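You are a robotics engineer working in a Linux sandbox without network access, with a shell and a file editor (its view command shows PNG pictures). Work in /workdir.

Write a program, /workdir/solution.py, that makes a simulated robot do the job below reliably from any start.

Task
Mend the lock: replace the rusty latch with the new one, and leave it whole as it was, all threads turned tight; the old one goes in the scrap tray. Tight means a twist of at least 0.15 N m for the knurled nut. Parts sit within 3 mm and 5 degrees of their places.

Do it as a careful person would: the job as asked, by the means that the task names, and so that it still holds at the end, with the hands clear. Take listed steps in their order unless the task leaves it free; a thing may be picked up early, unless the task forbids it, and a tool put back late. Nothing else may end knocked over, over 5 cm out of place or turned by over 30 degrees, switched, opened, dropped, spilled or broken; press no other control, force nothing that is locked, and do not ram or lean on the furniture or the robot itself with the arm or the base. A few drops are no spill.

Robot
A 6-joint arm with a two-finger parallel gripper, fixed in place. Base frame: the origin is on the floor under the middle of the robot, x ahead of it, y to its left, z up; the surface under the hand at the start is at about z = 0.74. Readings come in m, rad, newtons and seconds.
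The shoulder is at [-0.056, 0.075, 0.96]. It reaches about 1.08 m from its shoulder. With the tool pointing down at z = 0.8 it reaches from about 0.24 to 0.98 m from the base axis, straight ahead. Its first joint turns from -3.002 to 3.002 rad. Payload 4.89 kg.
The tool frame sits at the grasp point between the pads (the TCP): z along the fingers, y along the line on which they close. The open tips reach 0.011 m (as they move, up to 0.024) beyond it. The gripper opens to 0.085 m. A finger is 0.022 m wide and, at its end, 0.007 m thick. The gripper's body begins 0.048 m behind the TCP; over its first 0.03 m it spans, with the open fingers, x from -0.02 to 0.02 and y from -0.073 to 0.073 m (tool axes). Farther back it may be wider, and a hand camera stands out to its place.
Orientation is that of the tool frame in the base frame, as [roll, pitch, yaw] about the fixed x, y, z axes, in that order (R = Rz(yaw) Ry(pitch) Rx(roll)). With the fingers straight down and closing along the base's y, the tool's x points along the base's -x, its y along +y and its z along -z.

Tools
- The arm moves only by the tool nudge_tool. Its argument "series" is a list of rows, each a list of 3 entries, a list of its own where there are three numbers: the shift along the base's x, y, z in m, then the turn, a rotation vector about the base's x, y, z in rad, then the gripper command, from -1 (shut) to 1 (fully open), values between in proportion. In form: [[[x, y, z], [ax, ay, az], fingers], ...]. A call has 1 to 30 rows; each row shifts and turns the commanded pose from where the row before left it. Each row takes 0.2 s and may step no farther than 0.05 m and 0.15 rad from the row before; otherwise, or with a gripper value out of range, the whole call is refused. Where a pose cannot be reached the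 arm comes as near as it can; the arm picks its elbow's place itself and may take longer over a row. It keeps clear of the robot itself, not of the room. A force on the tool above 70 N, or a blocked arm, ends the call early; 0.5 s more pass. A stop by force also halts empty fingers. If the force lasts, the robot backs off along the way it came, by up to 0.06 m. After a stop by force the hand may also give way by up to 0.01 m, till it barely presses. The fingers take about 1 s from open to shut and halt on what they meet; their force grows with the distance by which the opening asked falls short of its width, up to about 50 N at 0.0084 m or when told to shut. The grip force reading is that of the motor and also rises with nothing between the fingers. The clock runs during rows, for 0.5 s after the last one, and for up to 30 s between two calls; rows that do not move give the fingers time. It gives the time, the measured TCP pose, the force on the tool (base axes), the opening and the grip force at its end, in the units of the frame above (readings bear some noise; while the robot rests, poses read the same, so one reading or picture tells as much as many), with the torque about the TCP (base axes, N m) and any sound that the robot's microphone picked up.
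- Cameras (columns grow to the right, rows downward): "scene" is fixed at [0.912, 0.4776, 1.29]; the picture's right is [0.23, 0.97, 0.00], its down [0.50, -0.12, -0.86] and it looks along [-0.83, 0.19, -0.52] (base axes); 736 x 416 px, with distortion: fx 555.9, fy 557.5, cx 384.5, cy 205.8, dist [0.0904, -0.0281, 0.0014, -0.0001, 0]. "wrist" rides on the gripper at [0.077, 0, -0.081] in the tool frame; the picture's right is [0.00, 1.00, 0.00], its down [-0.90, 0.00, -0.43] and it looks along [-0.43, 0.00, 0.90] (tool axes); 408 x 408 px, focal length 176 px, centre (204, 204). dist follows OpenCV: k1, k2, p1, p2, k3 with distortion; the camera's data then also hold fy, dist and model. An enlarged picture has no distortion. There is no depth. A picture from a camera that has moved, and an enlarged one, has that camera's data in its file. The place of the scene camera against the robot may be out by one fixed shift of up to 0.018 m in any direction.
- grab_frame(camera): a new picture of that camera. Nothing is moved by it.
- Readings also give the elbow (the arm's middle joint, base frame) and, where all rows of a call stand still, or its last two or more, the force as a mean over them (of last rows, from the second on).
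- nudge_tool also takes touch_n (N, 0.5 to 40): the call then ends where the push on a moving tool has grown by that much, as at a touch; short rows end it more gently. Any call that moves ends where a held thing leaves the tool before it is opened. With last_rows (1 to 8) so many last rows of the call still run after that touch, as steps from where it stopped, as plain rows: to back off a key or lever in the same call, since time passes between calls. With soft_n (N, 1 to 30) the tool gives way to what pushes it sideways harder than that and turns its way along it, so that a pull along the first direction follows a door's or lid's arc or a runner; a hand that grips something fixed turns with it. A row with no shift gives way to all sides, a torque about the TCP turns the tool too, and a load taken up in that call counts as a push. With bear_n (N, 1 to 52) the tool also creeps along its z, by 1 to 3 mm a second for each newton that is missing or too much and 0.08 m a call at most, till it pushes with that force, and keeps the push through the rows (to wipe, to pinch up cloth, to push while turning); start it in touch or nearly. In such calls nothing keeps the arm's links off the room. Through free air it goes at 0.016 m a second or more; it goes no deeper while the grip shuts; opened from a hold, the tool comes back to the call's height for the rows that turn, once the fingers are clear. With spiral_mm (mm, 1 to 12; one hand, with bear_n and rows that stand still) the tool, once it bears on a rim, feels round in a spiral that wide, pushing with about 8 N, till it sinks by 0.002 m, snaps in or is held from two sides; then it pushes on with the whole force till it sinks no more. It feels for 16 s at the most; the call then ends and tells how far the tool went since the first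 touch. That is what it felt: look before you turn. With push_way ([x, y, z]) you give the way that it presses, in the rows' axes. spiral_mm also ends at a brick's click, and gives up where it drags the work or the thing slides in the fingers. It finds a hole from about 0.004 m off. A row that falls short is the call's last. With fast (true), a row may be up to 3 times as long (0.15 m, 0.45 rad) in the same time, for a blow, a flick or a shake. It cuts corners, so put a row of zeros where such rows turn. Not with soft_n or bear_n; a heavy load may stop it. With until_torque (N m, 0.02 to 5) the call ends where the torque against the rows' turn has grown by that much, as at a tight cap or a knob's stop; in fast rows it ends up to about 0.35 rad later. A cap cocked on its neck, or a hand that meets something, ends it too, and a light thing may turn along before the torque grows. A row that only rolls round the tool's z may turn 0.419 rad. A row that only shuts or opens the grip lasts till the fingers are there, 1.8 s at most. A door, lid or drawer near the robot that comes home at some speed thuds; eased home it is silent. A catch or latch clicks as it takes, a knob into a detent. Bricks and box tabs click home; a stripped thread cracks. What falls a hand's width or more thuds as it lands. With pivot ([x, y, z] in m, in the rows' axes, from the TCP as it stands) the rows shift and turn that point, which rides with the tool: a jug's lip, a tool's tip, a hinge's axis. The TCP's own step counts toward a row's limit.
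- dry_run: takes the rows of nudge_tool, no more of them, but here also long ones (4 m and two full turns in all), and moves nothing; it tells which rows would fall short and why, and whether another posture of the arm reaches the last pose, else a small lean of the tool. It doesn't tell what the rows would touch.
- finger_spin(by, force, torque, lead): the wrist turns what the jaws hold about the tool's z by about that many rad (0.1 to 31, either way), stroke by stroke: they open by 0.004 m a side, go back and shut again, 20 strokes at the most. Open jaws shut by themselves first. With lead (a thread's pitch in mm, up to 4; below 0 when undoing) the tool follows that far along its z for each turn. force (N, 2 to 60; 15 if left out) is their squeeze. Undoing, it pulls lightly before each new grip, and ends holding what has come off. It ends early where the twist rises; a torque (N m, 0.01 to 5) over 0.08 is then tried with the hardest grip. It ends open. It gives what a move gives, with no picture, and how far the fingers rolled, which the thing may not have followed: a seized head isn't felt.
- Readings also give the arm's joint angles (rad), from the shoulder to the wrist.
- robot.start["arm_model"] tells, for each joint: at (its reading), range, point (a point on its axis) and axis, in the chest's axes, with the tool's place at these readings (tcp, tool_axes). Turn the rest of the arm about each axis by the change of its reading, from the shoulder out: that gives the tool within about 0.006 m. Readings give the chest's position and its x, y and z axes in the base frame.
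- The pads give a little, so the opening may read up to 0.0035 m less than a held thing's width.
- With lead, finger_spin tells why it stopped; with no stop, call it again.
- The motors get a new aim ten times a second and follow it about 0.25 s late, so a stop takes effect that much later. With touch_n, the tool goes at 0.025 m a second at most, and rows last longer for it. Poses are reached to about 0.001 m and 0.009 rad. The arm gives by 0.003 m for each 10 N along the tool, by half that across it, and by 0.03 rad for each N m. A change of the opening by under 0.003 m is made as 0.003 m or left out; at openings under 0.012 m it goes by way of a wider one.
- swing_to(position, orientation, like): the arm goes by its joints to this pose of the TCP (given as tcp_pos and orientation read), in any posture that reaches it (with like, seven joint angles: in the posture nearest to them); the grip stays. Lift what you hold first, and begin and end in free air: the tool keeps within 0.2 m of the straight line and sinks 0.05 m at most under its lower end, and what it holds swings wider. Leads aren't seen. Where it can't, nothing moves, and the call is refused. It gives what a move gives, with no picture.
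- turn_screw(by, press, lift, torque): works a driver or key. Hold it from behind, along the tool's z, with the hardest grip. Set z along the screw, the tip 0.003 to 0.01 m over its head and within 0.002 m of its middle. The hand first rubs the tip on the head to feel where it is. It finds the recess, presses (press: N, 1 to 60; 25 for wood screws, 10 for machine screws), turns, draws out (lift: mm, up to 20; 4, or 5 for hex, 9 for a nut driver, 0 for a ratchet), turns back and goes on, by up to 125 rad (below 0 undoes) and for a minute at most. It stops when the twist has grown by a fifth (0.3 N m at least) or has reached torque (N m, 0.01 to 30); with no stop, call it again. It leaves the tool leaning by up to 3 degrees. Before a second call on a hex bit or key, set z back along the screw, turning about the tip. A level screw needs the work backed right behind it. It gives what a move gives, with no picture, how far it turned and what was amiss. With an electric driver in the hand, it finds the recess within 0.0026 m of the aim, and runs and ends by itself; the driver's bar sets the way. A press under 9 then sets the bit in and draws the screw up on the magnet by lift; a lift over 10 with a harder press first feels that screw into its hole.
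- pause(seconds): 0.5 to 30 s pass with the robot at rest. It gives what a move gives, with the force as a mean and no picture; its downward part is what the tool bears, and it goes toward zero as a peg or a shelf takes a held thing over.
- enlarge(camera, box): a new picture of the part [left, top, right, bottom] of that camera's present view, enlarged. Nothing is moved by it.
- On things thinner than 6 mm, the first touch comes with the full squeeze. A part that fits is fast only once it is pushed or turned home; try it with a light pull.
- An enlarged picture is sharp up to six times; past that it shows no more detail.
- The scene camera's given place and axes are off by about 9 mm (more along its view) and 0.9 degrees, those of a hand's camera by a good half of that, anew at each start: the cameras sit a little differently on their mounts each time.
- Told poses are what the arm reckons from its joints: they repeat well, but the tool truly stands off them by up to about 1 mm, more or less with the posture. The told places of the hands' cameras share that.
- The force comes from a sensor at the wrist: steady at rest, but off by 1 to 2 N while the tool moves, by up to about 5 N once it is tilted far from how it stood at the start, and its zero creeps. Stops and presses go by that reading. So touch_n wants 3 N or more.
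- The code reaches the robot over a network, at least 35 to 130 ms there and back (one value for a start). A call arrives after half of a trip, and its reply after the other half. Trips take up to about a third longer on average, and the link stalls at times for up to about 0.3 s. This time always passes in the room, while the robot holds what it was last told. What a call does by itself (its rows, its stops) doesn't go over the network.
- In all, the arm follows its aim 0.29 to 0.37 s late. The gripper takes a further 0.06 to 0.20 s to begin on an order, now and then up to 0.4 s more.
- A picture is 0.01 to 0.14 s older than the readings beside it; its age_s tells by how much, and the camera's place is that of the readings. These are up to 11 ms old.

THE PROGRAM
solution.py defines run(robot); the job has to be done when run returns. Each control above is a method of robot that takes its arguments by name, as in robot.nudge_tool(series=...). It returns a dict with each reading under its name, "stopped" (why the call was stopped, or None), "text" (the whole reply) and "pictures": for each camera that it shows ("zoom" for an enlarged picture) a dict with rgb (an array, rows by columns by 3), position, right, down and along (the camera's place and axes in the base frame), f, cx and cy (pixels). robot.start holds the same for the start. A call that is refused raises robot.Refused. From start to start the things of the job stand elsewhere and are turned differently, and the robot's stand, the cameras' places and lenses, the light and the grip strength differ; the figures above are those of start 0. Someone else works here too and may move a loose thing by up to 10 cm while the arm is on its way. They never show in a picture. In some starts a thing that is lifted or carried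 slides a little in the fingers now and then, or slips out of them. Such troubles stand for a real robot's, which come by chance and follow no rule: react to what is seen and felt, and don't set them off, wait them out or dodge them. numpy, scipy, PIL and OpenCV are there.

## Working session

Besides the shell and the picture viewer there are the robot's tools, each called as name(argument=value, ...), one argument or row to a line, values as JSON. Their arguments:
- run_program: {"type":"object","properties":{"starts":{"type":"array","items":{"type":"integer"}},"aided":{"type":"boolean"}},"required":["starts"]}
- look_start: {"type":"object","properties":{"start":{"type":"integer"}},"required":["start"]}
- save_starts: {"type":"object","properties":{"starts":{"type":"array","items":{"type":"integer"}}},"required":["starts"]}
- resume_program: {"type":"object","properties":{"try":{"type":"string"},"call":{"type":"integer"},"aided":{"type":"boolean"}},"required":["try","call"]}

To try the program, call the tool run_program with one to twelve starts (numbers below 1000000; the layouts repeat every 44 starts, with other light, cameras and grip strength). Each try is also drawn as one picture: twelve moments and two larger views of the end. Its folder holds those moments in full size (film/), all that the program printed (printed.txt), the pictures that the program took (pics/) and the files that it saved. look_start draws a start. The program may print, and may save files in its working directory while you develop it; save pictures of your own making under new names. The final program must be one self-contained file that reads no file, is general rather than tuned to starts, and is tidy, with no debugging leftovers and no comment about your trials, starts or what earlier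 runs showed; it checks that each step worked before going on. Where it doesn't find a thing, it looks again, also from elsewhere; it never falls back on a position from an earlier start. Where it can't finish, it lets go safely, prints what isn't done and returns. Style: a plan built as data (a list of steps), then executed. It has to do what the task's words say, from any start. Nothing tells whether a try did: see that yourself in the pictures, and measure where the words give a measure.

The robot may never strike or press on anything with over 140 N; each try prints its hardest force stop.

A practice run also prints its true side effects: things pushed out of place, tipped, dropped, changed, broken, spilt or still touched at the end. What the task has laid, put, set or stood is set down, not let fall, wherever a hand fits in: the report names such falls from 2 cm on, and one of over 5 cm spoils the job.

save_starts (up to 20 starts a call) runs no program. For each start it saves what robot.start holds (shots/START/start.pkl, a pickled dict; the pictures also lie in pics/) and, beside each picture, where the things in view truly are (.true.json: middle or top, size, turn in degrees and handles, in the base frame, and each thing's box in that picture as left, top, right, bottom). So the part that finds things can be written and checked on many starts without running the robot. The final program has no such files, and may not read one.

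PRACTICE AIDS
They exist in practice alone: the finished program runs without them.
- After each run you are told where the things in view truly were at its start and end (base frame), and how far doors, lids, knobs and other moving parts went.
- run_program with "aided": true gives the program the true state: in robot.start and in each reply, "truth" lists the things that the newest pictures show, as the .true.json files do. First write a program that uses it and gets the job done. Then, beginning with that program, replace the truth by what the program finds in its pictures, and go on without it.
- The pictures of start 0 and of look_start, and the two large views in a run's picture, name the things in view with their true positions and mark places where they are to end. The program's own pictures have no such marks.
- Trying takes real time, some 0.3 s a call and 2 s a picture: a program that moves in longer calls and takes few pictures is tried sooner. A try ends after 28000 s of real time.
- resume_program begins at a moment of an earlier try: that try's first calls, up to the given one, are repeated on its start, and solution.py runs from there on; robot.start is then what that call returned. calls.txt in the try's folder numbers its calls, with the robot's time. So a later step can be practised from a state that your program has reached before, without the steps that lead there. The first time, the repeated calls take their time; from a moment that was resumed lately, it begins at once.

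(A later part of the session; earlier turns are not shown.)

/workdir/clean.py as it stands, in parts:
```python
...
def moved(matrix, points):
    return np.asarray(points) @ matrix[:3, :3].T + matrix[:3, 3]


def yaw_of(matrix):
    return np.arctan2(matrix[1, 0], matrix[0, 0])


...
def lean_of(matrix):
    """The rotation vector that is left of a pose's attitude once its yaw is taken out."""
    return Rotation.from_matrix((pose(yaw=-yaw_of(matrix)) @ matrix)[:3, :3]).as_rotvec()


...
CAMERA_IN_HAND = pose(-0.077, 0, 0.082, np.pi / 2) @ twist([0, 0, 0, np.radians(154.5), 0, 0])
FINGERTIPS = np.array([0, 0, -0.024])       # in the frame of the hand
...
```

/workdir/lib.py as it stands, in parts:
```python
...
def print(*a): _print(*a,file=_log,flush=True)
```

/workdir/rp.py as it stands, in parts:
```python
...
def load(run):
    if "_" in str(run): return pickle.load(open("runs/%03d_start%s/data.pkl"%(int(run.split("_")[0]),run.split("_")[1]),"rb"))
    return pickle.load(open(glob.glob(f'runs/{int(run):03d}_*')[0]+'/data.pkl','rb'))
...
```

run_program(
  starts=[135,136,137,138,139,140,141,142,143,144,145,146],
)

```text
start 135: the program ran to its end; ended at 1149 s after 350 calls; force stops 0; side effects: none; picture: runs/057_start135/film.png
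truly, at the start (base frame, m): new latch middle [0.1, 0.555, 0.748], turned -13.0 degrees; lock cover middle [0.455, 0.65, 0.794], turned 0.0 degrees; knurled nut middle [0.408, 0.622, 0.791], turned 0.0 degrees; knurled nut middle [0.499, 0.647, 0.791], turned 0.0 degrees; rusty latch middle [0.476, 0.669, 0.769], turned 0.0 degrees; scrap tray top [0.269, 0.604, 0.744], turned -125.0 degrees; scrap tray middle [0.269, 0.604, 0.751], turned -125.0 degrees; leaflet middle [0.33, 0.857, 0.873], turned 2.0 degrees
truly, at the end (base frame, m): new latch middle [0.477, 0.67, 0.769], turned 0.0 degrees; lock cover middle [0.455, 0.649, 0.794], turned 0.0 degrees; knurled nut middle [0.408, 0.622, 0.791], turned 165.0 degrees; knurled nut middle [0.499, 0.647, 0.791], turned -21.0 degrees; rusty latch middle [0.272, 0.604, 0.752], turned 55.0 degrees; scrap tray top [0.269, 0.604, 0.744], turned -125.0 degrees; shank middle [0.653, 0.64, 0.779], turned 0.0 degrees; leaflet middle [0.33, 0.857, 0.873], turned 2.0 degrees; leather sole middle [0.705, 0.749, 0.779], turned 0.0 degrees; parts board middle [0.705, 0.69, 0.767], turned 0.0 degrees; scrap tray middle [0.269, 0.604, 0.751], turned -125.0 degrees; cork filler middle [0.759, 0.641, 0.762], turned 0.0 degrees; toe plate middle [0.819, 0.641, 0.762], turned 0.0 degrees
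The lock is mended and the rusty latch is in the scrap tray.

start 136: the program ran to its end; ended at 1143 s after 319 calls; force stops 0; side effects: none; picture: runs/057_start136/film.png
truly, at the start (base frame, m): new latch middle [0.307, 0.787, 0.748], turned 84.0 degrees; lock cover middle [0.455, 0.75, 0.794], turned 0.0 degrees; knurled nut middle [0.408, 0.722, 0.791], turned 0.0 degrees; knurled nut middle [0.499, 0.747, 0.791], turned 0.0 degrees; rusty latch middle [0.476, 0.769, 0.769], turned 0.0 degrees; scrap tray top [0.134, 0.603, 0.744], turned -172.0 degrees; scrap tray middle [0.134, 0.603, 0.751], turned -172.0 degrees
truly, at the end (base frame, m): new latch middle [0.475, 0.769, 0.769], turned 0.0 degrees; lock cover middle [0.455, 0.749, 0.794], turned 0.0 degrees; knurled nut middle [0.408, 0.722, 0.791], turned 163.0 degrees; knurled nut middle [0.499, 0.747, 0.791], turned -24.0 degrees; rusty latch middle [0.136, 0.603, 0.752], turned 9.0 degrees; scrap tray top [0.134, 0.603, 0.744], turned -172.0 degrees; shank middle [0.653, 0.74, 0.779], turned 0.0 degrees; leather sole middle [0.705, 0.849, 0.779], turned 0.0 degrees; parts board middle [0.705, 0.79, 0.767], turned 0.0 degrees; leaflet middle [0.309, 0.986, 0.873], turned 5.0 degrees; cork filler middle [0.759, 0.741, 0.762], turned 0.0 degrees; toe plate middle [0.819, 0.741, 0.762], turned 0.0 degrees
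The lock is mended and the rusty latch is in the scrap tray.

start 137: the program ran to its end; ended at 1134 s after 323 calls; force stops 0; side effects: none; picture: runs/057_start137/film.png
truly, at the start (base frame, m): new latch middle [0.31, 0.685, 0.748], turned 43.0 degrees; lock cover middle [0.505, 0.7, 0.794], turned 0.0 degrees; knurled nut middle [0.458, 0.672, 0.791], turned 0.0 degrees; knurled nut middle [0.549, 0.697, 0.791], turned 0.0 degrees; rusty latch middle [0.526, 0.719, 0.769], turned 0.0 degrees; scrap tray top [0.16, 0.735, 0.744], turned 0.0 degrees
truly, at the end (base frame, m): new latch middle [0.527, 0.719, 0.769], turned 0.0 degrees; lock cover middle [0.504, 0.7, 0.794], turned 0.0 degrees; knurled nut middle [0.458, 0.672, 0.791], turned -3.0 degrees; knurled nut middle [0.549, 0.697, 0.791], turned 3.0 degrees; rusty latch middle [0.16, 0.735, 0.752], turned 1.0 degrees; scrap tray top [0.16, 0.735, 0.744], turned 0.0 degrees; shank middle [0.703, 0.69, 0.779], turned 0.0 degrees; leather sole middle [0.755, 0.799, 0.779], turned 0.0 degrees; parts board middle [0.755, 0.74, 0.767], turned 0.0 degrees; cork filler middle [0.809, 0.691, 0.762], turned 0.0 degrees; toe plate middle [0.869, 0.691, 0.762], turned 0.0 degrees
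The lock is mended and the rusty latch is in the scrap tray.

start 138: the program ran to its end; ended at 1462 s after 572 calls; force stops 0; side effects: none; picture: runs/057_start138/film.png
truly, at the start (base frame, m): new latch middle [0.183, 0.596, 0.748], turned -147.0 degrees; lock cover middle [0.355, 0.75, 0.794], turned 0.0 degrees; knurled nut middle [0.308, 0.722, 0.791], turned 0.0 degrees; knurled nut middle [0.399, 0.747, 0.791], turned 0.0 degrees; rusty latch middle [0.376, 0.769, 0.769], turned 0.0 degrees; scrap tray top [0.225, 0.814, 0.744], turned -108.0 degrees
truly, at the end (base frame, m): new latch middle [0.377, 0.769, 0.769], turned 0.0 degrees; lock cover middle [0.356, 0.75, 0.794], turned 0.0 degrees; knurled nut middle [0.308, 0.722, 0.791], turned 22.0 degrees; knurled nut middle [0.399, 0.747, 0.791], turned 152.0 degrees; rusty latch middle [0.227, 0.814, 0.752], turned 72.0 degrees; scrap tray top [0.225, 0.814, 0.744], turned -108.0 degrees; shank middle [0.553, 0.74, 0.779], turned 0.0 degrees; leather sole middle [0.605, 0.849, 0.779], turned 0.0 degrees; scrap tray middle [0.225, 0.814, 0.751], turned -108.0 degrees; parts board middle [0.605, 0.79, 0.767], turned 0.0 degrees; cork filler middle [0.659, 0.741, 0.762], turned 0.0 degrees; toe plate middle [0.719, 0.741, 0.762], turned 0.0 degrees
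Trouble while trying to put the cover back: it left the fingers
Trouble while trying to screw the second nut tight: it left the fingers
Trouble while trying to screw the second nut tight: the hand is not where it was sent
Trouble while trying to screw the second nut tight: the hand is not where it was sent
Trouble while trying to screw the second nut tight: the hand is not where it was sent
Trouble while trying to screw the second nut tight: the hand is not where it was sent
Trouble while trying to screw the second nut tight: the hand is not where it was sent
The lock is mended and the rusty latch is in the scrap tray.

start 139: the program ran to its end; ended at 1251 s after 390 calls; force stops 0; side effects: none; picture: runs/057_start139/film.png
truly, at the start (base frame, m): new latch middle [0.222, 0.544, 0.748], turned -166.0 degrees; lock cover middle [0.405, 0.65, 0.794], turned 0.0 degrees; knurled nut middle [0.358, 0.622, 0.791], turned 0.0 degrees; knurled nut middle [0.449, 0.647, 0.791], turned 0.0 degrees; rusty latch middle [0.426, 0.669, 0.769], turned 0.0 degrees; scrap tray top [0.162, 0.694, 0.744], turned -179.0 degrees; scrap tray middle [0.162, 0.694, 0.751], turned -179.0 degrees
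truly, at the end (base frame, m): new latch middle [0.426, 0.669, 0.769], turned 0.0 degrees; lock cover middle [0.405, 0.65, 0.794], turned 0.0 degrees; knurled nut middle [0.358, 0.622, 0.791], turned 173.0 degrees; knurled nut middle [0.449, 0.647, 0.791], turned 146.0 degrees; rusty latch middle [0.162, 0.695, 0.752], turned 1.0 degrees; scrap tray top [0.162, 0.694, 0.744], turned -179.0 degrees; shank middle [0.603, 0.64, 0.779], turned 0.0 degrees; leather sole middle [0.655, 0.749, 0.779], turned 0.0 degrees; parts board middle [0.655, 0.69, 0.767], turned 0.0 degrees; cork filler middle [0.709, 0.641, 0.762], turned 0.0 degrees; scrap tray middle [0.162, 0.694, 0.751], turned -179.0 degrees; leaflet middle [0.243, 0.952, 0.873], turned 0.0 degrees; toe plate middle [0.769, 0.641, 0.762], turned 0.0 degrees
The lock is mended and the rusty latch is in the scrap tray.

start 140: the program ran to its end; ended at 1166 s after 343 calls; force stops 0; side effects: none; picture: runs/057_start140/film.png
truly, at the start (base frame, m): new latch middle [0.253, 0.832, 0.748], turned -114.0 degrees; lock cover middle [0.405, 0.8, 0.794], turned 0.0 degrees; knurled nut middle [0.358, 0.772, 0.791], turned 0.0 degrees; knurled nut middle [0.449, 0.797, 0.791], turned 0.0 degrees; rusty latch middle [0.426, 0.819, 0.769], turned 0.0 degrees; scrap tray top [0.249, 0.706, 0.744], turned -178.0 degrees; scrap tray middle [0.249, 0.706, 0.751], turned -178.0 degrees
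truly, at the end (base frame, m): new latch middle [0.426, 0.819, 0.769], turned 0.0 degrees; lock cover middle [0.405, 0.8, 0.794], turned 0.0 degrees; knurled nut middle [0.358, 0.772, 0.791], turned -1.0 degrees; knurled nut middle [0.449, 0.797, 0.791], turned -17.0 degrees; rusty latch middle [0.25, 0.707, 0.752], turned 2.0 degrees; scrap tray top [0.249, 0.706, 0.744], turned -178.0 degrees; shank middle [0.603, 0.79, 0.779], turned 0.0 degrees; leather sole middle [0.655, 0.899, 0.779], turned 0.0 degrees; parts board middle [0.655, 0.84, 0.767], turned 0.0 degrees; scrap tray middle [0.249, 0.706, 0.751], turned -178.0 degrees; cork filler middle [0.709, 0.791, 0.762], turned 0.0 degrees; toe plate middle [0.769, 0.791, 0.762], turned 0.0 degrees; leaflet middle [0.14, 1.073, 0.873], turned 11.0 degrees
The lock is mended and the rusty latch is in the scrap tray.

start 141: the program ran to its end; ended at 1229 s after 377 calls; force stops 0; side effects: none; picture: runs/057_start141/film.png
truly, at the start (base frame, m): new latch middle [0.131, 0.68, 0.748], turned 30.0 degrees; lock cover middle [0.455, 0.65, 0.794], turned 0.0 degrees; knurled nut middle [0.408, 0.622, 0.791], turned 0.0 degrees; knurled nut middle [0.499, 0.647, 0.791], turned 0.0 degrees; rusty latch middle [0.476, 0.669, 0.769], turned 0.0 degrees; scrap tray top [0.292, 0.583, 0.744], turned 113.0 degrees; scrap tray middle [0.292, 0.583, 0.751], turned 113.0 degrees
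truly, at the end (base frame, m): new latch middle [0.476, 0.669, 0.769], turned 0.0 degrees; lock cover middle [0.455, 0.65, 0.794], turned 0.0 degrees; knurled nut middle [0.408, 0.622, 0.791], turned 161.0 degrees; knurled nut middle [0.499, 0.647, 0.791], turned -24.0 degrees; rusty latch middle [0.292, 0.586, 0.752], turned 113.0 degrees; scrap tray top [0.292, 0.583, 0.744], turned 113.0 degrees; shank middle [0.653, 0.64, 0.779], turned 0.0 degrees; leather sole middle [0.705, 0.749, 0.779], turned 0.0 degrees; parts board middle [0.705, 0.69, 0.767], turned 0.0 degrees; scrap tray middle [0.292, 0.583, 0.751], turned 113.0 degrees; cork filler middle [0.759, 0.641, 0.762], turned 0.0 degrees; toe plate middle [0.819, 0.641, 0.762], turned 0.0 degrees
Trouble while trying to fit the new latch: the new latch is not in its seat
Trouble while trying to put the cover back: the fingers did not close on the cover
The lock is mended and the rusty latch is in the scrap tray.

start 142: the program ran to its end; ended at 1134 s after 345 calls; force stops 0; side effects: none; picture: runs/057_start142/film.png
truly, at the start (base frame, m): new latch middle [0.143, 0.759, 0.748], turned -173.0 degrees; lock cover middle [0.505, 0.75, 0.794], turned 0.0 degrees; knurled nut middle [0.458, 0.722, 0.791], turned 0.0 degrees; knurled nut middle [0.549, 0.747, 0.791], turned 0.0 degrees; rusty latch middle [0.526, 0.769, 0.769], turned 0.0 degrees; scrap tray top [0.306, 0.685, 0.744], turned 164.0 degrees; scrap tray middle [0.306, 0.685, 0.751], turned 164.0 degrees
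truly, at the end (base frame, m): new latch middle [0.526, 0.769, 0.769], turned 0.0 degrees; lock cover middle [0.505, 0.75, 0.794], turned 0.0 degrees; knurled nut middle [0.458, 0.722, 0.791], turned 162.0 degrees; knurled nut middle [0.549, 0.747, 0.791], turned -2.0 degrees; rusty latch middle [0.306, 0.684, 0.752], turned -16.0 degrees; scrap tray top [0.306, 0.685, 0.744], turned 165.0 degrees; shank middle [0.703, 0.74, 0.779], turned 0.0 degrees; leather sole middle [0.755, 0.849, 0.779], turned 0.0 degrees; parts board middle [0.755, 0.79, 0.767], turned 0.0 degrees; cork filler middle [0.809, 0.741, 0.762], turned 0.0 degrees; leaflet middle [0.379, 0.999, 0.873], turned 0.0 degrees; scrap tray middle [0.306, 0.685, 0.751], turned 165.0 degrees; toe plate middle [0.869, 0.741, 0.762], turned 0.0 degrees
The lock is mended and the rusty latch is in the scrap tray.

start 143: the program ran to its end; ended at 1204 s after 378 calls; force stops 0; side effects: none; picture: runs/057_start143/film.png
truly, at the start (base frame, m): new latch middle [0.075, 0.773, 0.748], turned -143.0 degrees; lock cover middle [0.505, 0.75, 0.794], turned 0.0 degrees; knurled nut middle [0.458, 0.722, 0.791], turned 0.0 degrees; knurled nut middle [0.549, 0.747, 0.791], turned 0.0 degrees; rusty latch middle [0.526, 0.769, 0.769], turned 0.0 degrees; scrap tray top [0.338, 0.674, 0.744], turned -103.0 degrees
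truly, at the end (base frame, m): new latch middle [0.526, 0.769, 0.769], turned 0.0 degrees; lock cover middle [0.506, 0.75, 0.794], turned 0.0 degrees; knurled nut middle [0.458, 0.722, 0.791], turned 3.0 degrees; knurled nut middle [0.549, 0.747, 0.791], turned -3.0 degrees; rusty latch middle [0.34, 0.675, 0.752], turned 78.0 degrees; scrap tray top [0.338, 0.674, 0.744], turned -103.0 degrees; shank middle [0.703, 0.74, 0.779], turned 0.0 degrees; leather sole middle [0.755, 0.849, 0.779], turned 0.0 degrees; parts board middle [0.755, 0.79, 0.767], turned 0.0 degrees; scrap tray middle [0.338, 0.674, 0.751], turned -103.0 degrees; cork filler middle [0.809, 0.741, 0.762], turned 0.0 degrees; toe plate middle [0.869, 0.741, 0.762], turned 0.0 degrees; leaflet middle [0.227, 0.978, 0.873], turned 4.0 degrees
Trouble while trying to put the cover back: the fingers did not close on the cover
The lock is mended and the rusty latch is in the scrap tray.

start 144: the program ran to its end; ended at 1171 s after 330 calls; force stops 0; side effects: none; picture: runs/057_start144/film.png
truly, at the start (base frame, m): new latch middle [0.328, 0.743, 0.748], turned 172.0 degrees; lock cover middle [0.505, 0.75, 0.794], turned 0.0 degrees; knurled nut middle [0.458, 0.722, 0.791], turned 0.0 degrees; knurled nut middle [0.549, 0.747, 0.791], turned 0.0 degrees; rusty latch middle [0.526, 0.769, 0.769], turned 0.0 degrees; scrap tray top [0.1, 0.624, 0.744], turned 54.0 degrees; scrap tray middle [0.1, 0.624, 0.751], turned 54.0 degrees
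truly, at the end (base frame, m): new latch middle [0.525, 0.769, 0.769], turned 0.0 degrees; lock cover middle [0.505, 0.75, 0.794], turned 0.0 degrees; knurled nut middle [0.458, 0.722, 0.791], turned -174.0 degrees; knurled nut middle [0.549, 0.747, 0.791], turned -18.0 degrees; rusty latch middle [0.103, 0.625, 0.752], turned 54.0 degrees; scrap tray top [0.1, 0.624, 0.744], turned 54.0 degrees; shank middle [0.703, 0.74, 0.779], turned 0.0 degrees; leather sole middle [0.755, 0.849, 0.779], turned 0.0 degrees; parts board middle [0.755, 0.79, 0.767], turned 0.0 degrees; cork filler middle [0.809, 0.741, 0.762], turned 0.0 degrees; leaflet middle [0.375, 1.008, 0.873], turned 10.0 degrees; toe plate middle [0.869, 0.741, 0.762], turned 0.0 degrees
The lock is mended and the rusty latch is in the scrap tray.

start 145: the program ran to its end; ended at 1117 s after 330 calls; force stops 0; side effects: none; picture: runs/057_start145/film.png
truly, at the start (base frame, m): new latch middle [0.255, 0.584, 0.748], turned 65.0 degrees; lock cover middle [0.455, 0.7, 0.794], turned 0.0 degrees; knurled nut middle [0.408, 0.672, 0.791], turned 0.0 degrees; knurled nut middle [0.499, 0.697, 0.791], turned 0.0 degrees; rusty latch middle [0.476, 0.719, 0.769], turned 0.0 degrees; scrap tray top [0.268, 0.754, 0.744], turned -171.0 degrees; scrap tray middle [0.268, 0.754, 0.751], turned -171.0 degrees
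truly, at the end (base frame, m): new latch middle [0.476, 0.719, 0.769], turned 0.0 degrees; lock cover middle [0.454, 0.7, 0.794], turned 0.0 degrees; knurled nut middle [0.408, 0.672, 0.791], turned 169.0 degrees; knurled nut middle [0.499, 0.697, 0.791], turned -15.0 degrees; rusty latch middle [0.269, 0.754, 0.752], turned 10.0 degrees; scrap tray top [0.268, 0.754, 0.744], turned -171.0 degrees; shank middle [0.653, 0.69, 0.779], turned 0.0 degrees; leather sole middle [0.705, 0.799, 0.779], turned 0.0 degrees; parts board middle [0.705, 0.74, 0.767], turned 0.0 degrees; scrap tray middle [0.268, 0.754, 0.751], turned -171.0 degrees; cork filler middle [0.759, 0.691, 0.762], turned 0.0 degrees; toe plate middle [0.819, 0.691, 0.762], turned 0.0 degrees
The lock is mended and the rusty latch is in the scrap tray.

start 146: the program ran to its end; ended at 1151 s after 352 calls; force stops 0; side effects: none; picture: runs/057_start146/film.png
truly, at the start (base frame, m): new latch middle [0.338, 0.776, 0.748], turned 56.0 degrees; lock cover middle [0.455, 0.65, 0.794], turned 0.0 degrees; knurled nut middle [0.408, 0.622, 0.791], turned 0.0 degrees; knurled nut middle [0.499, 0.647, 0.791], turned 0.0 degrees; rusty latch middle [0.476, 0.669, 0.769], turned 0.0 degrees; scrap tray top [0.168, 0.649, 0.744], turned -130.0 degrees; shank middle [0.653, 0.64, 0.779], turned 0.0 degrees; scrap tray middle [0.168, 0.649, 0.751], turned -130.0 degrees
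truly, at the end (base frame, m): new latch middle [0.476, 0.669, 0.769], turned 0.0 degrees; lock cover middle [0.455, 0.65, 0.794], turned 0.0 degrees; knurled nut middle [0.408, 0.622, 0.791], turned 164.0 degrees; knurled nut middle [0.499, 0.647, 0.791], turned -25.0 degrees; rusty latch middle [0.172, 0.649, 0.752], turned 50.0 degrees; scrap tray top [0.168, 0.649, 0.744], turned -130.0 degrees; shank middle [0.653, 0.64, 0.779], turned 0.0 degrees; leather sole middle [0.705, 0.749, 0.779], turned 0.0 degrees; parts board middle [0.705, 0.69, 0.767], turned 0.0 degrees; cork filler middle [0.759, 0.641, 0.762], turned 0.0 degrees; toe plate middle [0.819, 0.641, 0.762], turned 0.0 degrees
Trouble while trying to put the cover back: the fingers did not close on the cover
The lock is mended and the rusty latch is in the scrap tray.
```

```bash
cd /workdir; ls runs/057_start138 runs/057_start138/film; ls runs/057_start138/pics | wc -l; head -c 1500 runs/057_start138/calls.txt; echo; cat lg.sh; cat rp.py
```

```text
runs/057_start138:
calls.txt
film
film.png
pics
printed.txt
solution.py

runs/057_start138/film:
00_0s.png
01_22s.png
02_46s.png
03_66s.png
04_160s.png
05_298s.png
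06_507s.png
07_629s.png
08_777s.png
09_979s.png
10_1206s.png
11_1462s.png
348
1 0.2 s grab_frame
2 4.5 s nudge_tool
3 9.0 s nudge_tool
4 9.1 s grab_frame
5 9.8 s enlarge
6 11.3 s nudge_tool
7 11.4 s enlarge
8 12.8 s nudge_tool
9 14.8 s nudge_tool
10 14.8 s enlarge
11 17.9 s nudge_tool
12 19.2 s nudge_tool
13 19.3 s enlarge
14 22.5 s nudge_tool
15 24.0 s nudge_tool
16 24.1 s enlarge
17 29.3 s nudge_tool
18 29.4 s enlarge
19 32.1 s nudge_tool
20 35.0 s nudge_tool
21 35.1 s enlarge
22 38.5 s nudge_tool
23 40.0 s nudge_tool
24 40.1 s enlarge
25 45.6 s nudge_tool
26 46.7 s nudge_tool
27 46.8 s enlarge
28 48.8 s nudge_tool
29 48.9 s enlarge
30 53.5 s nudge_tool
31 56.2 s nudge_tool
32 56.3 s grab_frame
33 60.5 s nudge_tool
34 60.5 s grab_frame
35 61.5 s nudge_tool
36 62.6 s nudge_tool
37 62.7 s grab_frame
38 63.4 s enlarge
39 65.7 s nudge_tool
40 65.8 s enlarge
41 67.4 s nudge_tool
42 68.8 s nudge_tool
43 68.8 s grab_frame
44 69.1 s enlarge
45 70.5 s nudge_tool
46 70.6 s enlarge
47 73.9 s nudge_tool
48 76.6 s nudge_tool
49 76.7 s enlarge
50 78.0 s nudge_tool
51 78.1 s enlarge
52 80.5 s nudge_tool
53 81.7 s nudge_tool
54 84.0 s nudge_tool
55 84.1 s grab_frame
56 85.2 s nudge_tool
57 85.3 s grab_frame
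58 88.5 s nudge_tool
59 90.0 s nudge_tool
60 91.5 s nudge_tool
61 159.5 s finger_spin
62 222.0 s finger_spin
63 268.1 s finger_spin
64 269.0 s nudge_tool
65 270.4 s nudge_tool
66 271.7 s nudge_tool
67 274.3 s nudge_tool
68 274.4 s enlarge
69 275.5 s nudge_tool
70 281.1 s nudge_tool
71 282.2 s nudge_tool
72 284.2 s nudge_tool
73 286.7 s nudge_tool
74 288.1 s nudge
#!/bin/bash
# lg.sh run start from_t to_t
sed 's/nudge_tool //; s/ F \[[^]]*\]//; s/stopped in row \([0-9]*\): the force on the tool changed.*/TOUCH\1/; s/stopped in row \([0-9]*\): the held thing left.*/LEFT\1/' /workdir/runs/$(printf %03d $1)_start$2/log.txt | awk -v a=${3:-0} -v b=${4:-99999} '$1>=a && $1<=b' | sed 's/^ *//; s/  */ /g' | cut -c1-${W:-160}
import pickle,sys,glob
from clean import *
np.set_printoptions(precision=2,suppress=True,linewidth=170)
SH={'lock':lock_shape,'cover':cover_shape,'nut':nut_shape,'scrap tray':tray_shape,'rusty latch':lambda:latch_shape('rust'),'new latch':lambda:latch_shape('brass')}
def load(run):
    if "_" in str(run): return pickle.load(open("runs/%03d_start%s/data.pkl"%(int(run.split("_")[0]),run.split("_")[1]),"rb"))
    return pickle.load(open(glob.glob(f'runs/{int(run):03d}_*')[0]+'/data.pkl','rb'))
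def view(d,i,mount=None,oldmask=True):
    r=d['rec'][i]; v=View(r['pic'],r['cast'],r['mount'] if mount is None else mount); v.hand=v.told@np.linalg.inv(CAMERA_IN_HAND)
    if oldmask and 'clear' in r: v.clear=np.unpackbits(r['clear'])[:v.clear.size].reshape(v.clear.shape).astype(np.float32)
    else: v.blot(gripper_shape(r['w']),v.hand)
    return v
def draw(v,shape=None,P=None,scale=1.2,txt=''):
    im=cv2.resize((255*(v.rgb[:,:,::-1]/255)**.85).astype(np.uint8),None,fx=scale,fy=scale,interpolation=cv2.INTER_CUBIC)
    cs,_=cv2.findContours((cv2.resize(v.clear,None,fx=scale,fy=scale)>.5).astype(np.uint8),cv2.RETR_LIST,cv2.CHAIN_APPROX_SIMPLE); cv2.drawContours(im,cs,-1,(255,128,0),1)
    if shape:
        m=match_edges(v,shape,P,.8); g=m.gaps(P,v.camera)
        for p,w,e in zip(v.pixels(moved(P,m.points)),m.merit,g):
            cv2.circle(im,tuple((((p+.5)*scale-.5)*16).astype(int)),16,(0,255,0) if w>.17 and abs(e)<.6 else (0,0,255),-1,cv2.LINE_AA,4)
    cv2.putText(im,txt,(5,18),0,.55,(255,0,255),2)
    return im
def grid(ims,fn='/tmp/a.png',cols=3):
    cols=min(cols,len(ims))
    while len(ims)%cols: ims.append(ims[0]*0)
    cv2.imwrite(fn,np.vstack([np.hstack(ims[i:i+cols]) for i in range(0,len(ims),cols)]))
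if __name__=='__main__':
    ims=[]
    for a in sys.argv[1:]:
        run,items=a.split(':'); d=load(run)
        for it in items.split(','):
            if it[0]=='f':
                f=d['fits'][int(it[1:].rstrip('l'))]
                for i in f['ids'][-1 if it[-1]=='l' else -2:]: ims.append(draw(view(d,i),SH[f['name']](),f['out'][0],txt=f"{run} {it} {f['who']} {f['out'][1]:.2f}"))
            elif '.' in it:
                i,t=it.split('.'); v=view(d,int(i)); v.rgb=np.repeat(v.tints[t][:,:,None],3,2)*255; ims.append(draw(v,txt=it))
            else: ims.append(draw(view(d,int(it)),txt=f'{run} {it}'))
    grid(ims)
```

View /workdir/runs/057_start138/film.png

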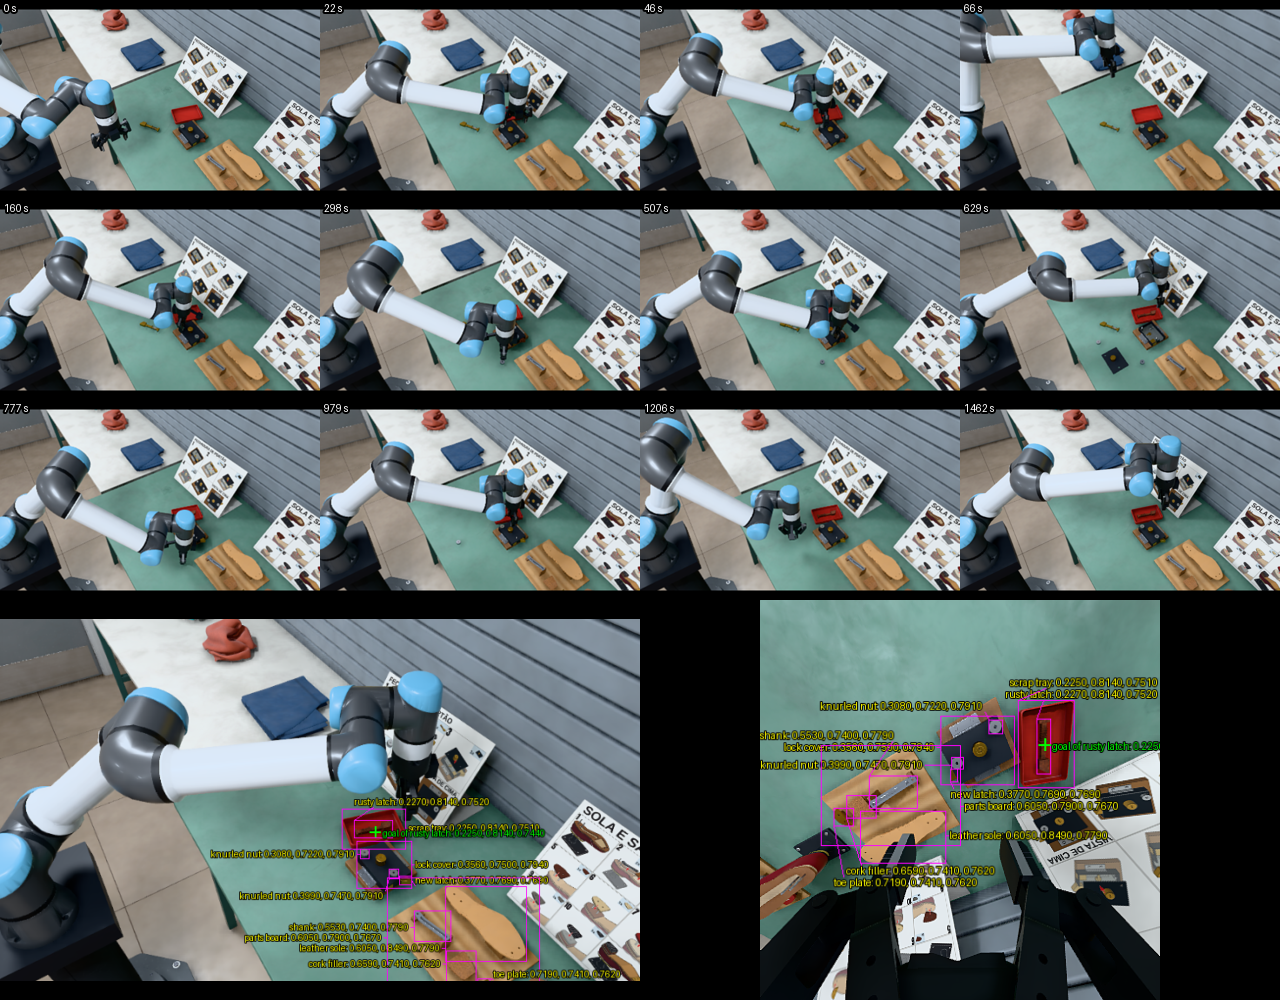

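```bash
cd /workdir && awk '$2>1040 && $2<1330 {printf "%s:%d:%s ",$1,$2,substr($4,1,3)}' runs/057_start138/calls.txt; echo; ls runs/057_start138/pics | tail -5; cat runs/057_start138/pics/$(ls runs/057_start138/pics | grep json | tail -1); cat src/z_dev.py
```

```text
346:1041:nud 347:1047:nud 348:1052:nud 349:1057:nud 350:1058:gra 351:1058:nud 352:1059:gra 353:1060:nud 354:1060:gra 355:1061:nud 356:1061:gra 357:1062:nud 358:1062:gra 359:1063:nud 360:1063:gra 361:1064:nud 362:1064:gra 363:1065:nud 364:1065:gra 365:1066:nud 366:1066:gra 367:1067:nud 368:1068:nud 369:1070:nud 370:1072:nud 371:1073:nud 372:1073:enl 373:1074:nud 374:1074:enl 375:1076:nud 376:1077:nud 377:1081:nud 378:1081:gra 379:1082:nud 380:1082:gra 381:1083:nud 382:1083:gra 383:1084:nud 384:1084:gra 385:1085:nud 386:1085:gra 387:1086:nud 388:1086:gra 389:1087:nud 390:1087:gra 391:1088:nud 392:1088:gra 393:1089:nud 394:1089:gra 395:1090:nud 396:1091:nud 397:1094:nud 398:1095:nud 399:1096:nud 400:1096:enl 401:1097:nud 402:1097:enl 403:1099:nud 404:1100:nud 405:1104:nud 406:1104:gra 407:1105:nud 408:1105:gra 409:1106:nud 410:1106:gra 411:1107:nud 412:1107:gra 413:1108:nud 414:1109:gra 415:1109:nud 416:1110:gra 417:1111:nud 418:1111:gra 419:1112:nud 420:1112:gra 421:1113:nud 422:1113:gra 423:1114:nud 424:1115:nud 425:1117:nud 426:1118:nud 427:1119:nud 428:1119:enl 429:1120:nud 430:1120:enl 431:1122:nud 432:1123:nud 433:1128:nud 434:1128:gra 435:1129:nud 436:1129:gra 437:1130:nud 438:1130:gra 439:1131:nud 440:1131:gra 441:1132:nud 442:1132:gra 443:1133:nud 444:1133:gra 445:1134:nud 446:1134:gra 447:1135:nud 448:1135:gra 449:1136:nud 450:1136:gra 451:1137:nud 452:1138:nud 453:1140:nud 454:1142:nud 455:1143:nud 456:1143:enl 457:1144:nud 458:1144:enl 459:1146:nud 460:1147:nud 461:1151:nud 462:1151:gra 463:1152:nud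 464:1152:gra 465:1153:nud 466:1153:gra 467:1154:nud 468:1154:gra 469:1155:nud 470:1155:gra 471:1156:nud 472:1157:gra 473:1157:nud 474:1158:gra 475:1159:nud 476:1159:gra 477:1160:nud 478:1160:gra 479:1161:nud 480:1162:nud 481:1165:nud 482:1166:nud 483:1167:nud 484:1167:enl 485:1168:nud 486:1168:enl 487:1170:nud 488:1171:nud 489:1175:nud 490:1175:gra 491:1176:nud 492:1176:gra 493:1177:nud 494:1177:gra 495:1178:nud 496:1179:gra 497:1180:nud 498:1180:gra 499:1181:nud 500:1181:gra 501:1182:nud 502:1182:gra 503:1183:nud 504:1183:gra 505:1186:nud 506:1188:nud 507:1189:nud 508:1192:nud 509:1198:nud 510:1205:nud 511:1207:nud 512:1207:enl 513:1213:nud 514:1219:nud 515:1220:nud 516:1221:nud 517:1223:nud 518:1226:nud 519:1227:nud 520:1233:nud 521:1233:enl 522:1235:nud 523:1235:enl 524:1241:nud 525:1241:enl 526:1242:nud 527:1242:enl 528:1244:nud 529:1246:nud 530:1250:nud 531:1250:gra 532:1251:nud 533:1251:gra 534:1253:nud 535:1253:gra 536:1256:nud 537:1257:nud 538:1259:nud 539:1261:nud 540:1264:nud 541:1264:enl 542:1265:nud 543:1268:nud 544:1268:gra 545:1270:nud 546:1272:nud 547:1273:nud 
581_wrist.png
609_zoom.json
609_zoom.png
611_zoom.json
611_zoom.png
{"position": [0.3621, 0.6801, 0.9311], "right": [-0.8817, 0.4718, 0.0065], "down": [0.4289, 0.7957, 0.4276], "along": [0.1966, 0.3799, -0.9039], "f": 1058.6, "cx": 228.0, "cy": 108.0, "age_s": 0.048}

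# ================================================================ development harness
import pickle as _pickle, time as _time, sys as _sys, copy as _copy
_log = open('log.txt', 'w'); _rec = []; _state = {}; _saved = {}
def _L(*a): print(f"{_state.get('t', 0):6.1f}", *a, file=_log, flush=True)
def _P(T): return f"({T[0,3]*1e3:.1f} {T[1,3]*1e3:.1f} {T[2,3]*1e3:.1f} | " + ' '.join(f'{a:.1f}' for a in Rotation.from_matrix(T[:3, :3]).as_euler('xyz', degrees=True)) + ')'
class _Robot:
    def __init__(s, robot): s._r = robot; s.start = dict(robot.start); s.Refused = robot.Refused; s.n = 0
    def __getattr__(s, name):
        def f(**kw):
            r = getattr(s._r, name)(**kw); s.n += 1; _state['t'] = r.get('time', _state.get('t', 0))
            if r.get('pictures') and name in ('grab_frame', 'enlarge'):
                _state['pic'] = len(_rec); _rec.append(dict(call=s.n, pic=next(iter(r['pictures'].values())), truth=r.get('truth'), w=_state.get('w', .085)))
                _state['truth'] = r.get('truth')
            else:
                _state['w'] = r['gripper_width']
                if r['stopped'] or name != 'nudge_tool' or 'touch_n' in kw:
                    _L('   ', s.n, name, np.round(np.array(r['tcp_pos']) * 1e3, 1), 'w', r['gripper_width'], 'F', r['ft_force'], (r['stopped'] or '')[:70], [l for l in r['text'].split('\n') if l.startswith(('fingers rolled', 'sound', 'heard'))] or '')
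            return r
        return f
_fit, _search, _attempt, _run, _Vinit, _look, _best = fit, search, attempt, run, View.__init__, Arm.look, Part.best_fit
def _vinit(s, picture, cast, mount=np.zeros(6)):
    _Vinit(s, picture, cast, mount); s.id = _state.get('pic')
    if s.id is not None: _rec[s.id].update(cast=cast, mount=mount)
View.__init__ = _vinit
_fits = []
def _note(views, who, name, guess, out, extra=''):
    for v in views: _rec[v.id]['clear'] = np.packbits(v.clear > .5)
    _fits.append(dict(ids=[v.id for v in views], who=who, name=name, guess=guess, out=(out.place, out.share, out.mount)))
    tr = [t for t in (_state.get('truth') or []) if name.split()[-1] in t['name'] and name.split()[0] in t['name'] and 'centre' in t]
    tr = min(tr, key=lambda t: np.linalg.norm(t['centre'] - out.place[:3, 3])) if tr else None
    _L(f'  fit#{len(_fits)-1}', who, name, [v.id for v in views][-2:], f'{out.share:.2f}', _P(out.place), extra, f"T{tr['centre']} {tr['yaw']} {tr['tilt']}" if tr else '')
def fit(views, shape, guess, spread, *a, **k):
    out = _fit(views, shape, guess, spread, *a, **k); who = _sys._getframe(1)
    if who.f_code.co_name == 'calibrate': _note(views, 'calibrate', 'lock', guess, out, f'mount {np.round(out.mount*1e3, 1)}')
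    if who.f_code.co_name == 'note_studs': _note(views, 'note_studs', 'nut', guess, out, f'shift {np.round((out.place - guess)[:3, 3]*1e3, 2)}')
    return out
def _bf(s, views, guess, reach):
    out = _best(s, views, guess, reach); _note(views, _sys._getframe(1).f_code.co_name, s.name, guess, out); return out
Part.best_fit = _bf
_held = Part.fit_held
def _fh(s, view, in_hand):
    out = _held(s, view, in_hand); _note([view], 'inspect', s.name, view.hand @ s.gripped(in_hand), out, 'hand ' + _P(np.linalg.inv(view.hand) @ out.place)); return out
Part.fit_held = _fh
def search(view, shape, *a):
    _rec[view.id]['clear'] = np.packbits(view.clear > .5)
    out = _search(view, shape, *a); _L('  search', view.id, ' '.join(f'{s:.2f}@{T[0,3]:.3f},{T[1,3]:.3f}' for s, T in out)); return out
_align = Arm.align
def _al(s, goal, tol):
    E = []
    def lk(*a):
        v = _look(s, *a); _rec[v.id]['pic'] = None; E.append(np.round(np.r_[(moved(goal, FINGERTIPS) - moved(v.hand, FINGERTIPS))[:2], nearest_angle(yaw_of(goal) - yaw_of(v.hand), 0)] * 1e3, 1).tolist()); return v
    s.look = lk
    try: _align(s, goal, tol)
    finally: del s.look; _L('  align', len(E), E[0], E[-1])
Arm.align = _al
_tighten = Arm.tighten
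def _ti(s, t):
    E = []; f0 = s.follow
    def fl(*a, **k):
        r = f0(*a, **k); E.append(s.reading['wrist_torque'][2]); return r
    s.follow = fl
    try: out = _tighten(s, t)
    finally: del s.follow
    _L('  tighten', f'{out:.2f}', E, 'grip', s.reading['grip_force'], 'F', s.reading['ft_force']); return out
Arm.tighten = _ti
class _Stop(Exception): pass
def _parts(j): return [j.lock, j.tray, j.cover, j.rusty, j.new, *j.nuts]
def _save(job, what):
    _saved[what] = dict(call=job.robot.n, places=[(p.place, p.seat) for p in _parts(job)], spots=job.spots, free=job.free, mount=job.arm.mount, fingers=job.arm.fingers, reading={k: v for k, v in job.arm.reading.items() if k != 'pictures'})
    _saved['start'] = job.robot.start
def _restore(robot, folder, what):
    d = _pickle.load(open(f'/workdir/runs/{folder}/data.pkl', 'rb'))['saved']; s = d[what]
    r = _Robot(robot); r.start = d['start']; job = Job(r); job.arm.reading = s['reading']
    for p, (place, seat) in zip(_parts(job), s['places']): p.place, p.seat = place, seat
    job.spots, job.free, job.arm.mount, job.arm.fingers = s['spots'], s['free'], s['mount'], s['fingers']
    return job
def attempt(job, what, *a):
    _L('STEP', what, f'call {job.robot.n} cpu {_time.process_time():.0f}'); _state['job'] = job; _save(job, what)
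    if what == STOP_AT: raise _Stop()
    return _attempt(job, what, *a)
_recover = Job.recover
def _rc(s, t): _L('TROUBLE', t); _recover(s, t)
Job.recover = _rc
def scenario(robot): _run(_Robot(robot))
def run(robot):
    try: scenario(robot)
    except _Stop: pass
    finally:
        _pickle.dump(dict(rec=_rec, fits=_fits, saved=_saved), open('data.pkl', 'wb'))
```

```bash
cd /workdir && python3 - <<'E'
import glob,json,numpy as np
from clean import *
np.set_printoptions(precision=2,suppress=True,linewidth=170)
fs=sorted(glob.glob('runs/057_start138/pics/*.json'))
print(len(fs),[f.split('/')[-1][:-5] for f in fs][-110:])
for f in fs:
    n=int(f.split('/')[-1][:3])
    if n<330: continue
    j=json.load(open(f))
    T=np.eye(4); T[:3,:3]=np.array([j['right'],j['down'],j['along']]).T; T[:3,3]=j['position']
    H=T@np.linalg.inv(CAMERA_IN_HAND)
    print(f.split('/')[-1][:-5], H[:3,3]*1e3, moved(H,FINGERTIPS)*1e3, np.degrees(np.r_[lean_of(H)[:2],yaw_of(H)]))
E
```

```text
174 ['238_zoom', '240_zoom', '243_zoom', '247_wrist', '249_wrist', '259_zoom', '261_zoom', '265_wrist', '272_zoom', '275_wrist', '277_wrist', '279_wrist', '281_wrist', '288_zoom', '290_zoom', '292_zoom', '294_zoom', '299_wrist', '301_wrist', '303_wrist', '309_zoom', '312_wrist', '339_zoom', '341_zoom', '343_zoom', '345_zoom', '349_wrist', '351_wrist', '361_zoom', '363_zoom', '367_wrist', '368_zoom', '370_zoom', '374_zoom', '378_zoom', '384_wrist', '386_wrist', '388_wrist', '390_wrist', '392_wrist', '394_wrist', '396_wrist', '398_wrist', '400_wrist', '406_zoom', '408_zoom', '412_wrist', '414_wrist', '416_wrist', '418_wrist', '421_wrist', '423_wrist', '425_wrist', '427_wrist', '429_wrist', '435_zoom', '437_zoom', '441_wrist', '443_wrist', '445_wrist', '447_wrist', '449_wrist', '451_wrist', '453_wrist',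 '455_wrist', '457_wrist', '463_zoom', '465_zoom', '469_wrist', '471_wrist', '473_wrist', '475_wrist', '477_wrist', '479_wrist', '481_wrist', '483_wrist', '485_wrist', '492_zoom', '494_zoom', '498_wrist', '500_wrist', '502_wrist', '504_wrist', '506_wrist', '508_wrist', '510_wrist', '512_wrist', '514_wrist', '520_zoom', '522_zoom', '526_wrist', '528_wrist', '530_wrist', '532_wrist', '534_wrist', '536_wrist', '538_wrist', '540_wrist', '549_zoom', '558_zoom', '560_zoom', '562_zoom', '564_zoom', '568_wrist', '570_wrist', '572_wrist', '578_zoom', '581_wrist', '609_zoom', '611_zoom']
339_zoom [325.49 762.69 849.23] [325.57 762.53 825.24] [-0.33  0.28 66.57]
341_zoom [307.35 720.81 849.28] [307.27 720.84 825.28] [ 0.21  0.01 67.04]
343_zoom [259.57 536.27 849.3 ] [259.51 536.23 825.3 ] [ 0.08  0.15 64.16]
345_zoom [239.38 495.82 849.44] [239.33 495.79 825.44] [ 0.08  0.11 64.17]
349_wrist [239.24 495.   792.94] [239.19 494.97 768.94] [ 0.08  0.13 64.18]
351_wrist [239.54 496.11 792.71] [239.6  496.25 768.71] [ 0.03 -0.38 64.18]
361_zoom [259.09 536.86 850.6 ] [259.04 536.82 826.6 ] [ 0.06  0.14 64.17]
363_zoom [239.52 495.92 850.36] [239.5  495.99 826.36] [ 0.12 -0.13 64.13]
367_wrist [252.77 522.35 889.39] [252.74 522.4  865.39] [ 0.12 -0.07 64.14]
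368_zoom [252.78 522.37 889.4 ] [252.75 522.42 865.4 ] [ 0.13 -0.08 64.14]
370_zoom [235.71 486.08 889.84] [235.69 486.14 865.84] [ 0.1  -0.1  64.14]
374_zoom [307.92 449.27 880.03] [308.16 449.08 856.03] [   0.73    0.14 -138.55]
378_zoom [317.82 458.27 872.43] [318.07 458.08 848.43] [   0.73    0.13 -138.54]
384_wrist [347.61 475.96 794.61] [347.53 476.03 770.61] [  -0.28   -0.   -130.67]
386_wrist [348.51 475.5  794.48] [348.42 475.58 770.48] [  -0.28    0.01 -130.69]
388_wrist [348.71 475.38 794.68] [348.44 475.58 770.68] [  -0.77   -0.06 -130.69]
390_wrist [348.71 475.39 794.66] [348.45 475.59 770.67] [  -0.78   -0.05 -130.68]
392_wrist [349.59 474.93 794.58] [349.32 475.13 770.58] [  -0.79   -0.06 -131.18]
394_wrist [349.5  474.93 794.59] [349.23 475.13 770.6 ] [  -0.79   -0.06 -131.18]
396_wrist [349.39 473.81 794.61] [348.95 474.12 770.61] [  -1.27   -0.14 -131.2 ]
398_wrist [349.39 473.91 794.61] [348.95 474.22 770.61] [  -1.27   -0.14 -131.19]
400_wrist [349.55 474.72 794.68] [349.06 475.25 770.7 ] [  -1.72    0.18 -131.56]
406_zoom [336.79 459.24 849.99] [336.34 459.78 826.  ] [  -1.67    0.26 -131.55]
408_zoom [339.36 461.89 849.8 ] [338.88 462.41 825.81] [  -1.7     0.18 -131.56]
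412_wrist [341.89 463.84 798.57] [341.47 464.16 774.58] [  -1.25   -0.11 -131.54]
414_wrist [343.96 467.72 798.7 ] [343.52 468.02 774.7 ] [  -1.26   -0.14 -131.54]
416_wrist [345.05 469.04 798.7 ] [344.44 469.47 774.71] [  -1.78   -0.2  -131.53]
418_wrist [347.07 470.03 798.5 ] [346.47 470.45 774.51] [  -1.75   -0.19 -131.55]
421_wrist [348.27 472.11 798.6 ] [347.67 472.54 774.61] [  -1.75   -0.2  -131.54]
423_wrist [348.74 472.69 798.61] [348.06 473.4  774.63] [  -2.32    0.2  -131.54]
425_wrist [349.07 473.76 798.49] [348.4  474.48 774.51] [  -2.33    0.21 -132.04]
427_wrist [349.48 473.54 798.62] [348.65 474.37 774.65] [  -2.8     0.13 -132.05]
429_wrist [349.68 474.42 798.54] [348.84 475.24 774.57] [  -2.8     0.12 -132.03]
435_zoom [337.02 460.45 849.64] [336.33 461.16 825.66] [  -2.36    0.18 -132.03]
437_zoom [338.93 462.58 849.93] [338.22 463.27 825.95] [  -2.35    0.1  -132.04]
441_wrist [340.88 463.71 798.17] [340.36 464.28 774.19] [  -1.83    0.2  -131.53]
443_wrist [342.74 467.08 798.41] [342.21 467.64 774.43] [  -1.84    0.17 -131.53]
445_wrist [345.16 468.56 798.43] [344.46 469.25 774.45] [  -2.34    0.1  -132.03]
447_wrist [346.76 471.24 798.24] [346.06 471.93 774.25] [  -2.34    0.1  -132.02]
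449_wrist [347.69 472.92 798.36] [346.82 473.71 774.39] [  -2.81    0.03 -132.02]
451_wrist [348.58 473.84 798.25] [347.71 474.65 774.27] [  -2.83    0.04 -132.02]
453_wrist [348.89 474.64 798.45] [348.02 475.45 774.47] [  -2.83    0.04 -132.02]
455_wrist [349.65 475.44 798.31] [348.61 476.36 774.34] [  -3.32   -0.05 -132.04]
457_wrist [349.57 475.43 798.32] [348.52 476.34 774.36] [  -3.32   -0.06 -132.03]
463_zoom [337.17 461.15 850.22] [336.33 461.99 826.25] [  -2.83    0.13 -132.02]
465_zoom [338.89 462.44 850.06] [338.2  463.15 826.08] [  -2.36    0.16 -132.03]
469_wrist [340.38 463.53 798.36] [339.69 464.24 774.38] [  -2.35    0.16 -132.05]
471_wrist [345.58 469.79 798.29] [344.89 470.49 774.31] [  -2.35    0.13 -132.03]
473_wrist [347.09 472.5  798.48] [346.4 473.2 774.5] [  -2.35    0.14 -132.02]
475_wrist [348.2  473.8  798.39] [347.34 474.62 774.42] [  -2.83    0.08 -132.04]
477_wrist [348.8  474.82 798.39] [347.94 475.64 774.42] [  -2.84    0.08 -132.04]
479_wrist [348.89 474.72 798.53] [347.85 475.66 774.57] [  -3.35    0.   -132.03]
481_wrist [349.32 475.37 798.34] [348.28 476.31 774.38] [  -3.34   -0.01 -132.01]
483_wrist [350.63 475.8  798.62] [349.59 476.74 774.66] [  -3.33    0.01 -132.03]
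485_wrist [350.43 475.74 798.36] [349.33 476.88 774.41] [  -3.78    0.24 -132.4 ]
492_zoom [339.63 463.21 849.98] [338.8  464.19 826.01] [  -3.03    0.4  -132.43]
494_zoom [340.38 464.7  849.99] [339.42 465.49 826.02] [  -2.96   -0.13 -131.92]
498_wrist [341.98 465.56 799.32] [341.2  466.24 775.34] [  -2.48   -0.03 -131.93]
500_wrist [346.31 470.39 799.54] [345.52 471.06 775.56] [  -2.46   -0.05 -131.9 ]
502_wrist [347.38 471.84 799.5 ] [346.54 472.8  775.53] [  -3.04    0.38 -131.94]
504_wrist [348.45 473.5  799.65] [347.6  474.47 775.68] [  -3.04    0.35 -131.93]
506_wrist [350.07 473.78 799.57] [349.05 474.87 775.62] [  -3.54    0.28 -132.44]
508_wrist [349.7  475.26 799.67] [348.7  476.34 775.72] [  -3.53    0.28 -132.42]
510_wrist [349.69 475.17 799.67] [348.68 476.25 775.72] [  -3.53    0.28 -132.43]
512_wrist [350.29 476.09 799.61] [349.11 477.29 775.67] [  -4.04    0.21 -132.43]
514_wrist [350.2  476.06 799.62] [349.02 477.27 775.67] [  -4.03    0.21 -132.42]
520_zoom [338.84 463.52 850.21] [337.85 464.61 826.25] [  -3.5     0.33 -132.46]
522_zoom [341.17 464.9  850.07] [340.35 465.88 826.1 ] [  -3.02    0.41 -132.42]
526_wrist [341.75 465.96 798.77] [340.98 466.65 774.79] [  -2.44   -0.   -131.94]
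528_wrist [346.1  471.09 798.48] [345.14 471.87 774.51] [  -2.95   -0.12 -131.92]
530_wrist [347.15 473.01 798.64] [346.22 473.8  774.67] [  -2.93   -0.1  -131.92]
532_wrist [349.12 473.87 798.71] [348.18 474.67 774.74] [  -2.96   -0.07 -131.94]
534_wrist [349.37 474.83 798.54] [348.36 475.92 774.59] [  -3.54    0.31 -131.94]
536_wrist [349.21 474.8  798.44] [348.21 475.89 774.48] [  -3.52    0.31 -132.45]
538_wrist [349.61 477.11 798.48] [348.44 478.32 774.53] [  -4.02    0.24 -132.44]
540_wrist [349.64 477.21 798.57] [348.46 478.42 774.63] [  -4.02    0.24 -132.43]
549_zoom [302.35 552.22 840.98] [302.4  552.17 816.98] [  0.05   0.17 149.91]
558_zoom [274.54 566.19 850.63] [274.59 566.23 826.63] [ -0.14   0.05 150.21]
560_zoom [313.81 544.42 849.86] [313.75 544.28 825.86] [  0.36   0.03 150.26]
562_zoom [331.45 584.34 849.47] [331.49 584.24 825.47] [-0.2   0.17 60.75]
564_zoom [308.77 545.61 849.73] [308.76 545.8  825.73] [ 0.25 -0.39 60.25]
568_wrist [308.25 545.18 792.2 ] [308.11 545.19 768.2 ] [ 0.3   0.15 60.25]
570_wrist [309.36 544.73 792.27] [309.36 544.65 768.27] [-0.09  0.17 60.63]
572_wrist [308.86 545.74 792.08] [308.86 545.67 768.08] [-0.09  0.16 60.64]
578_zoom [398.52 746.88 836.49] [398.49 747.06 812.49] [ 0.26 -0.36 61.62]
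581_wrist [398.36 746.85 818.65] [398.4  746.74 794.65] [-0.22  0.19 61.61]
609_zoom [419.61 786.67 849.6 ] [419.71 786.72 825.6 ] [-0.16 -0.23 61.84]
611_zoom [397.84 748.02 848.86] [397.66 748.03 824.86] [ 0.37  0.18 61.85]
```

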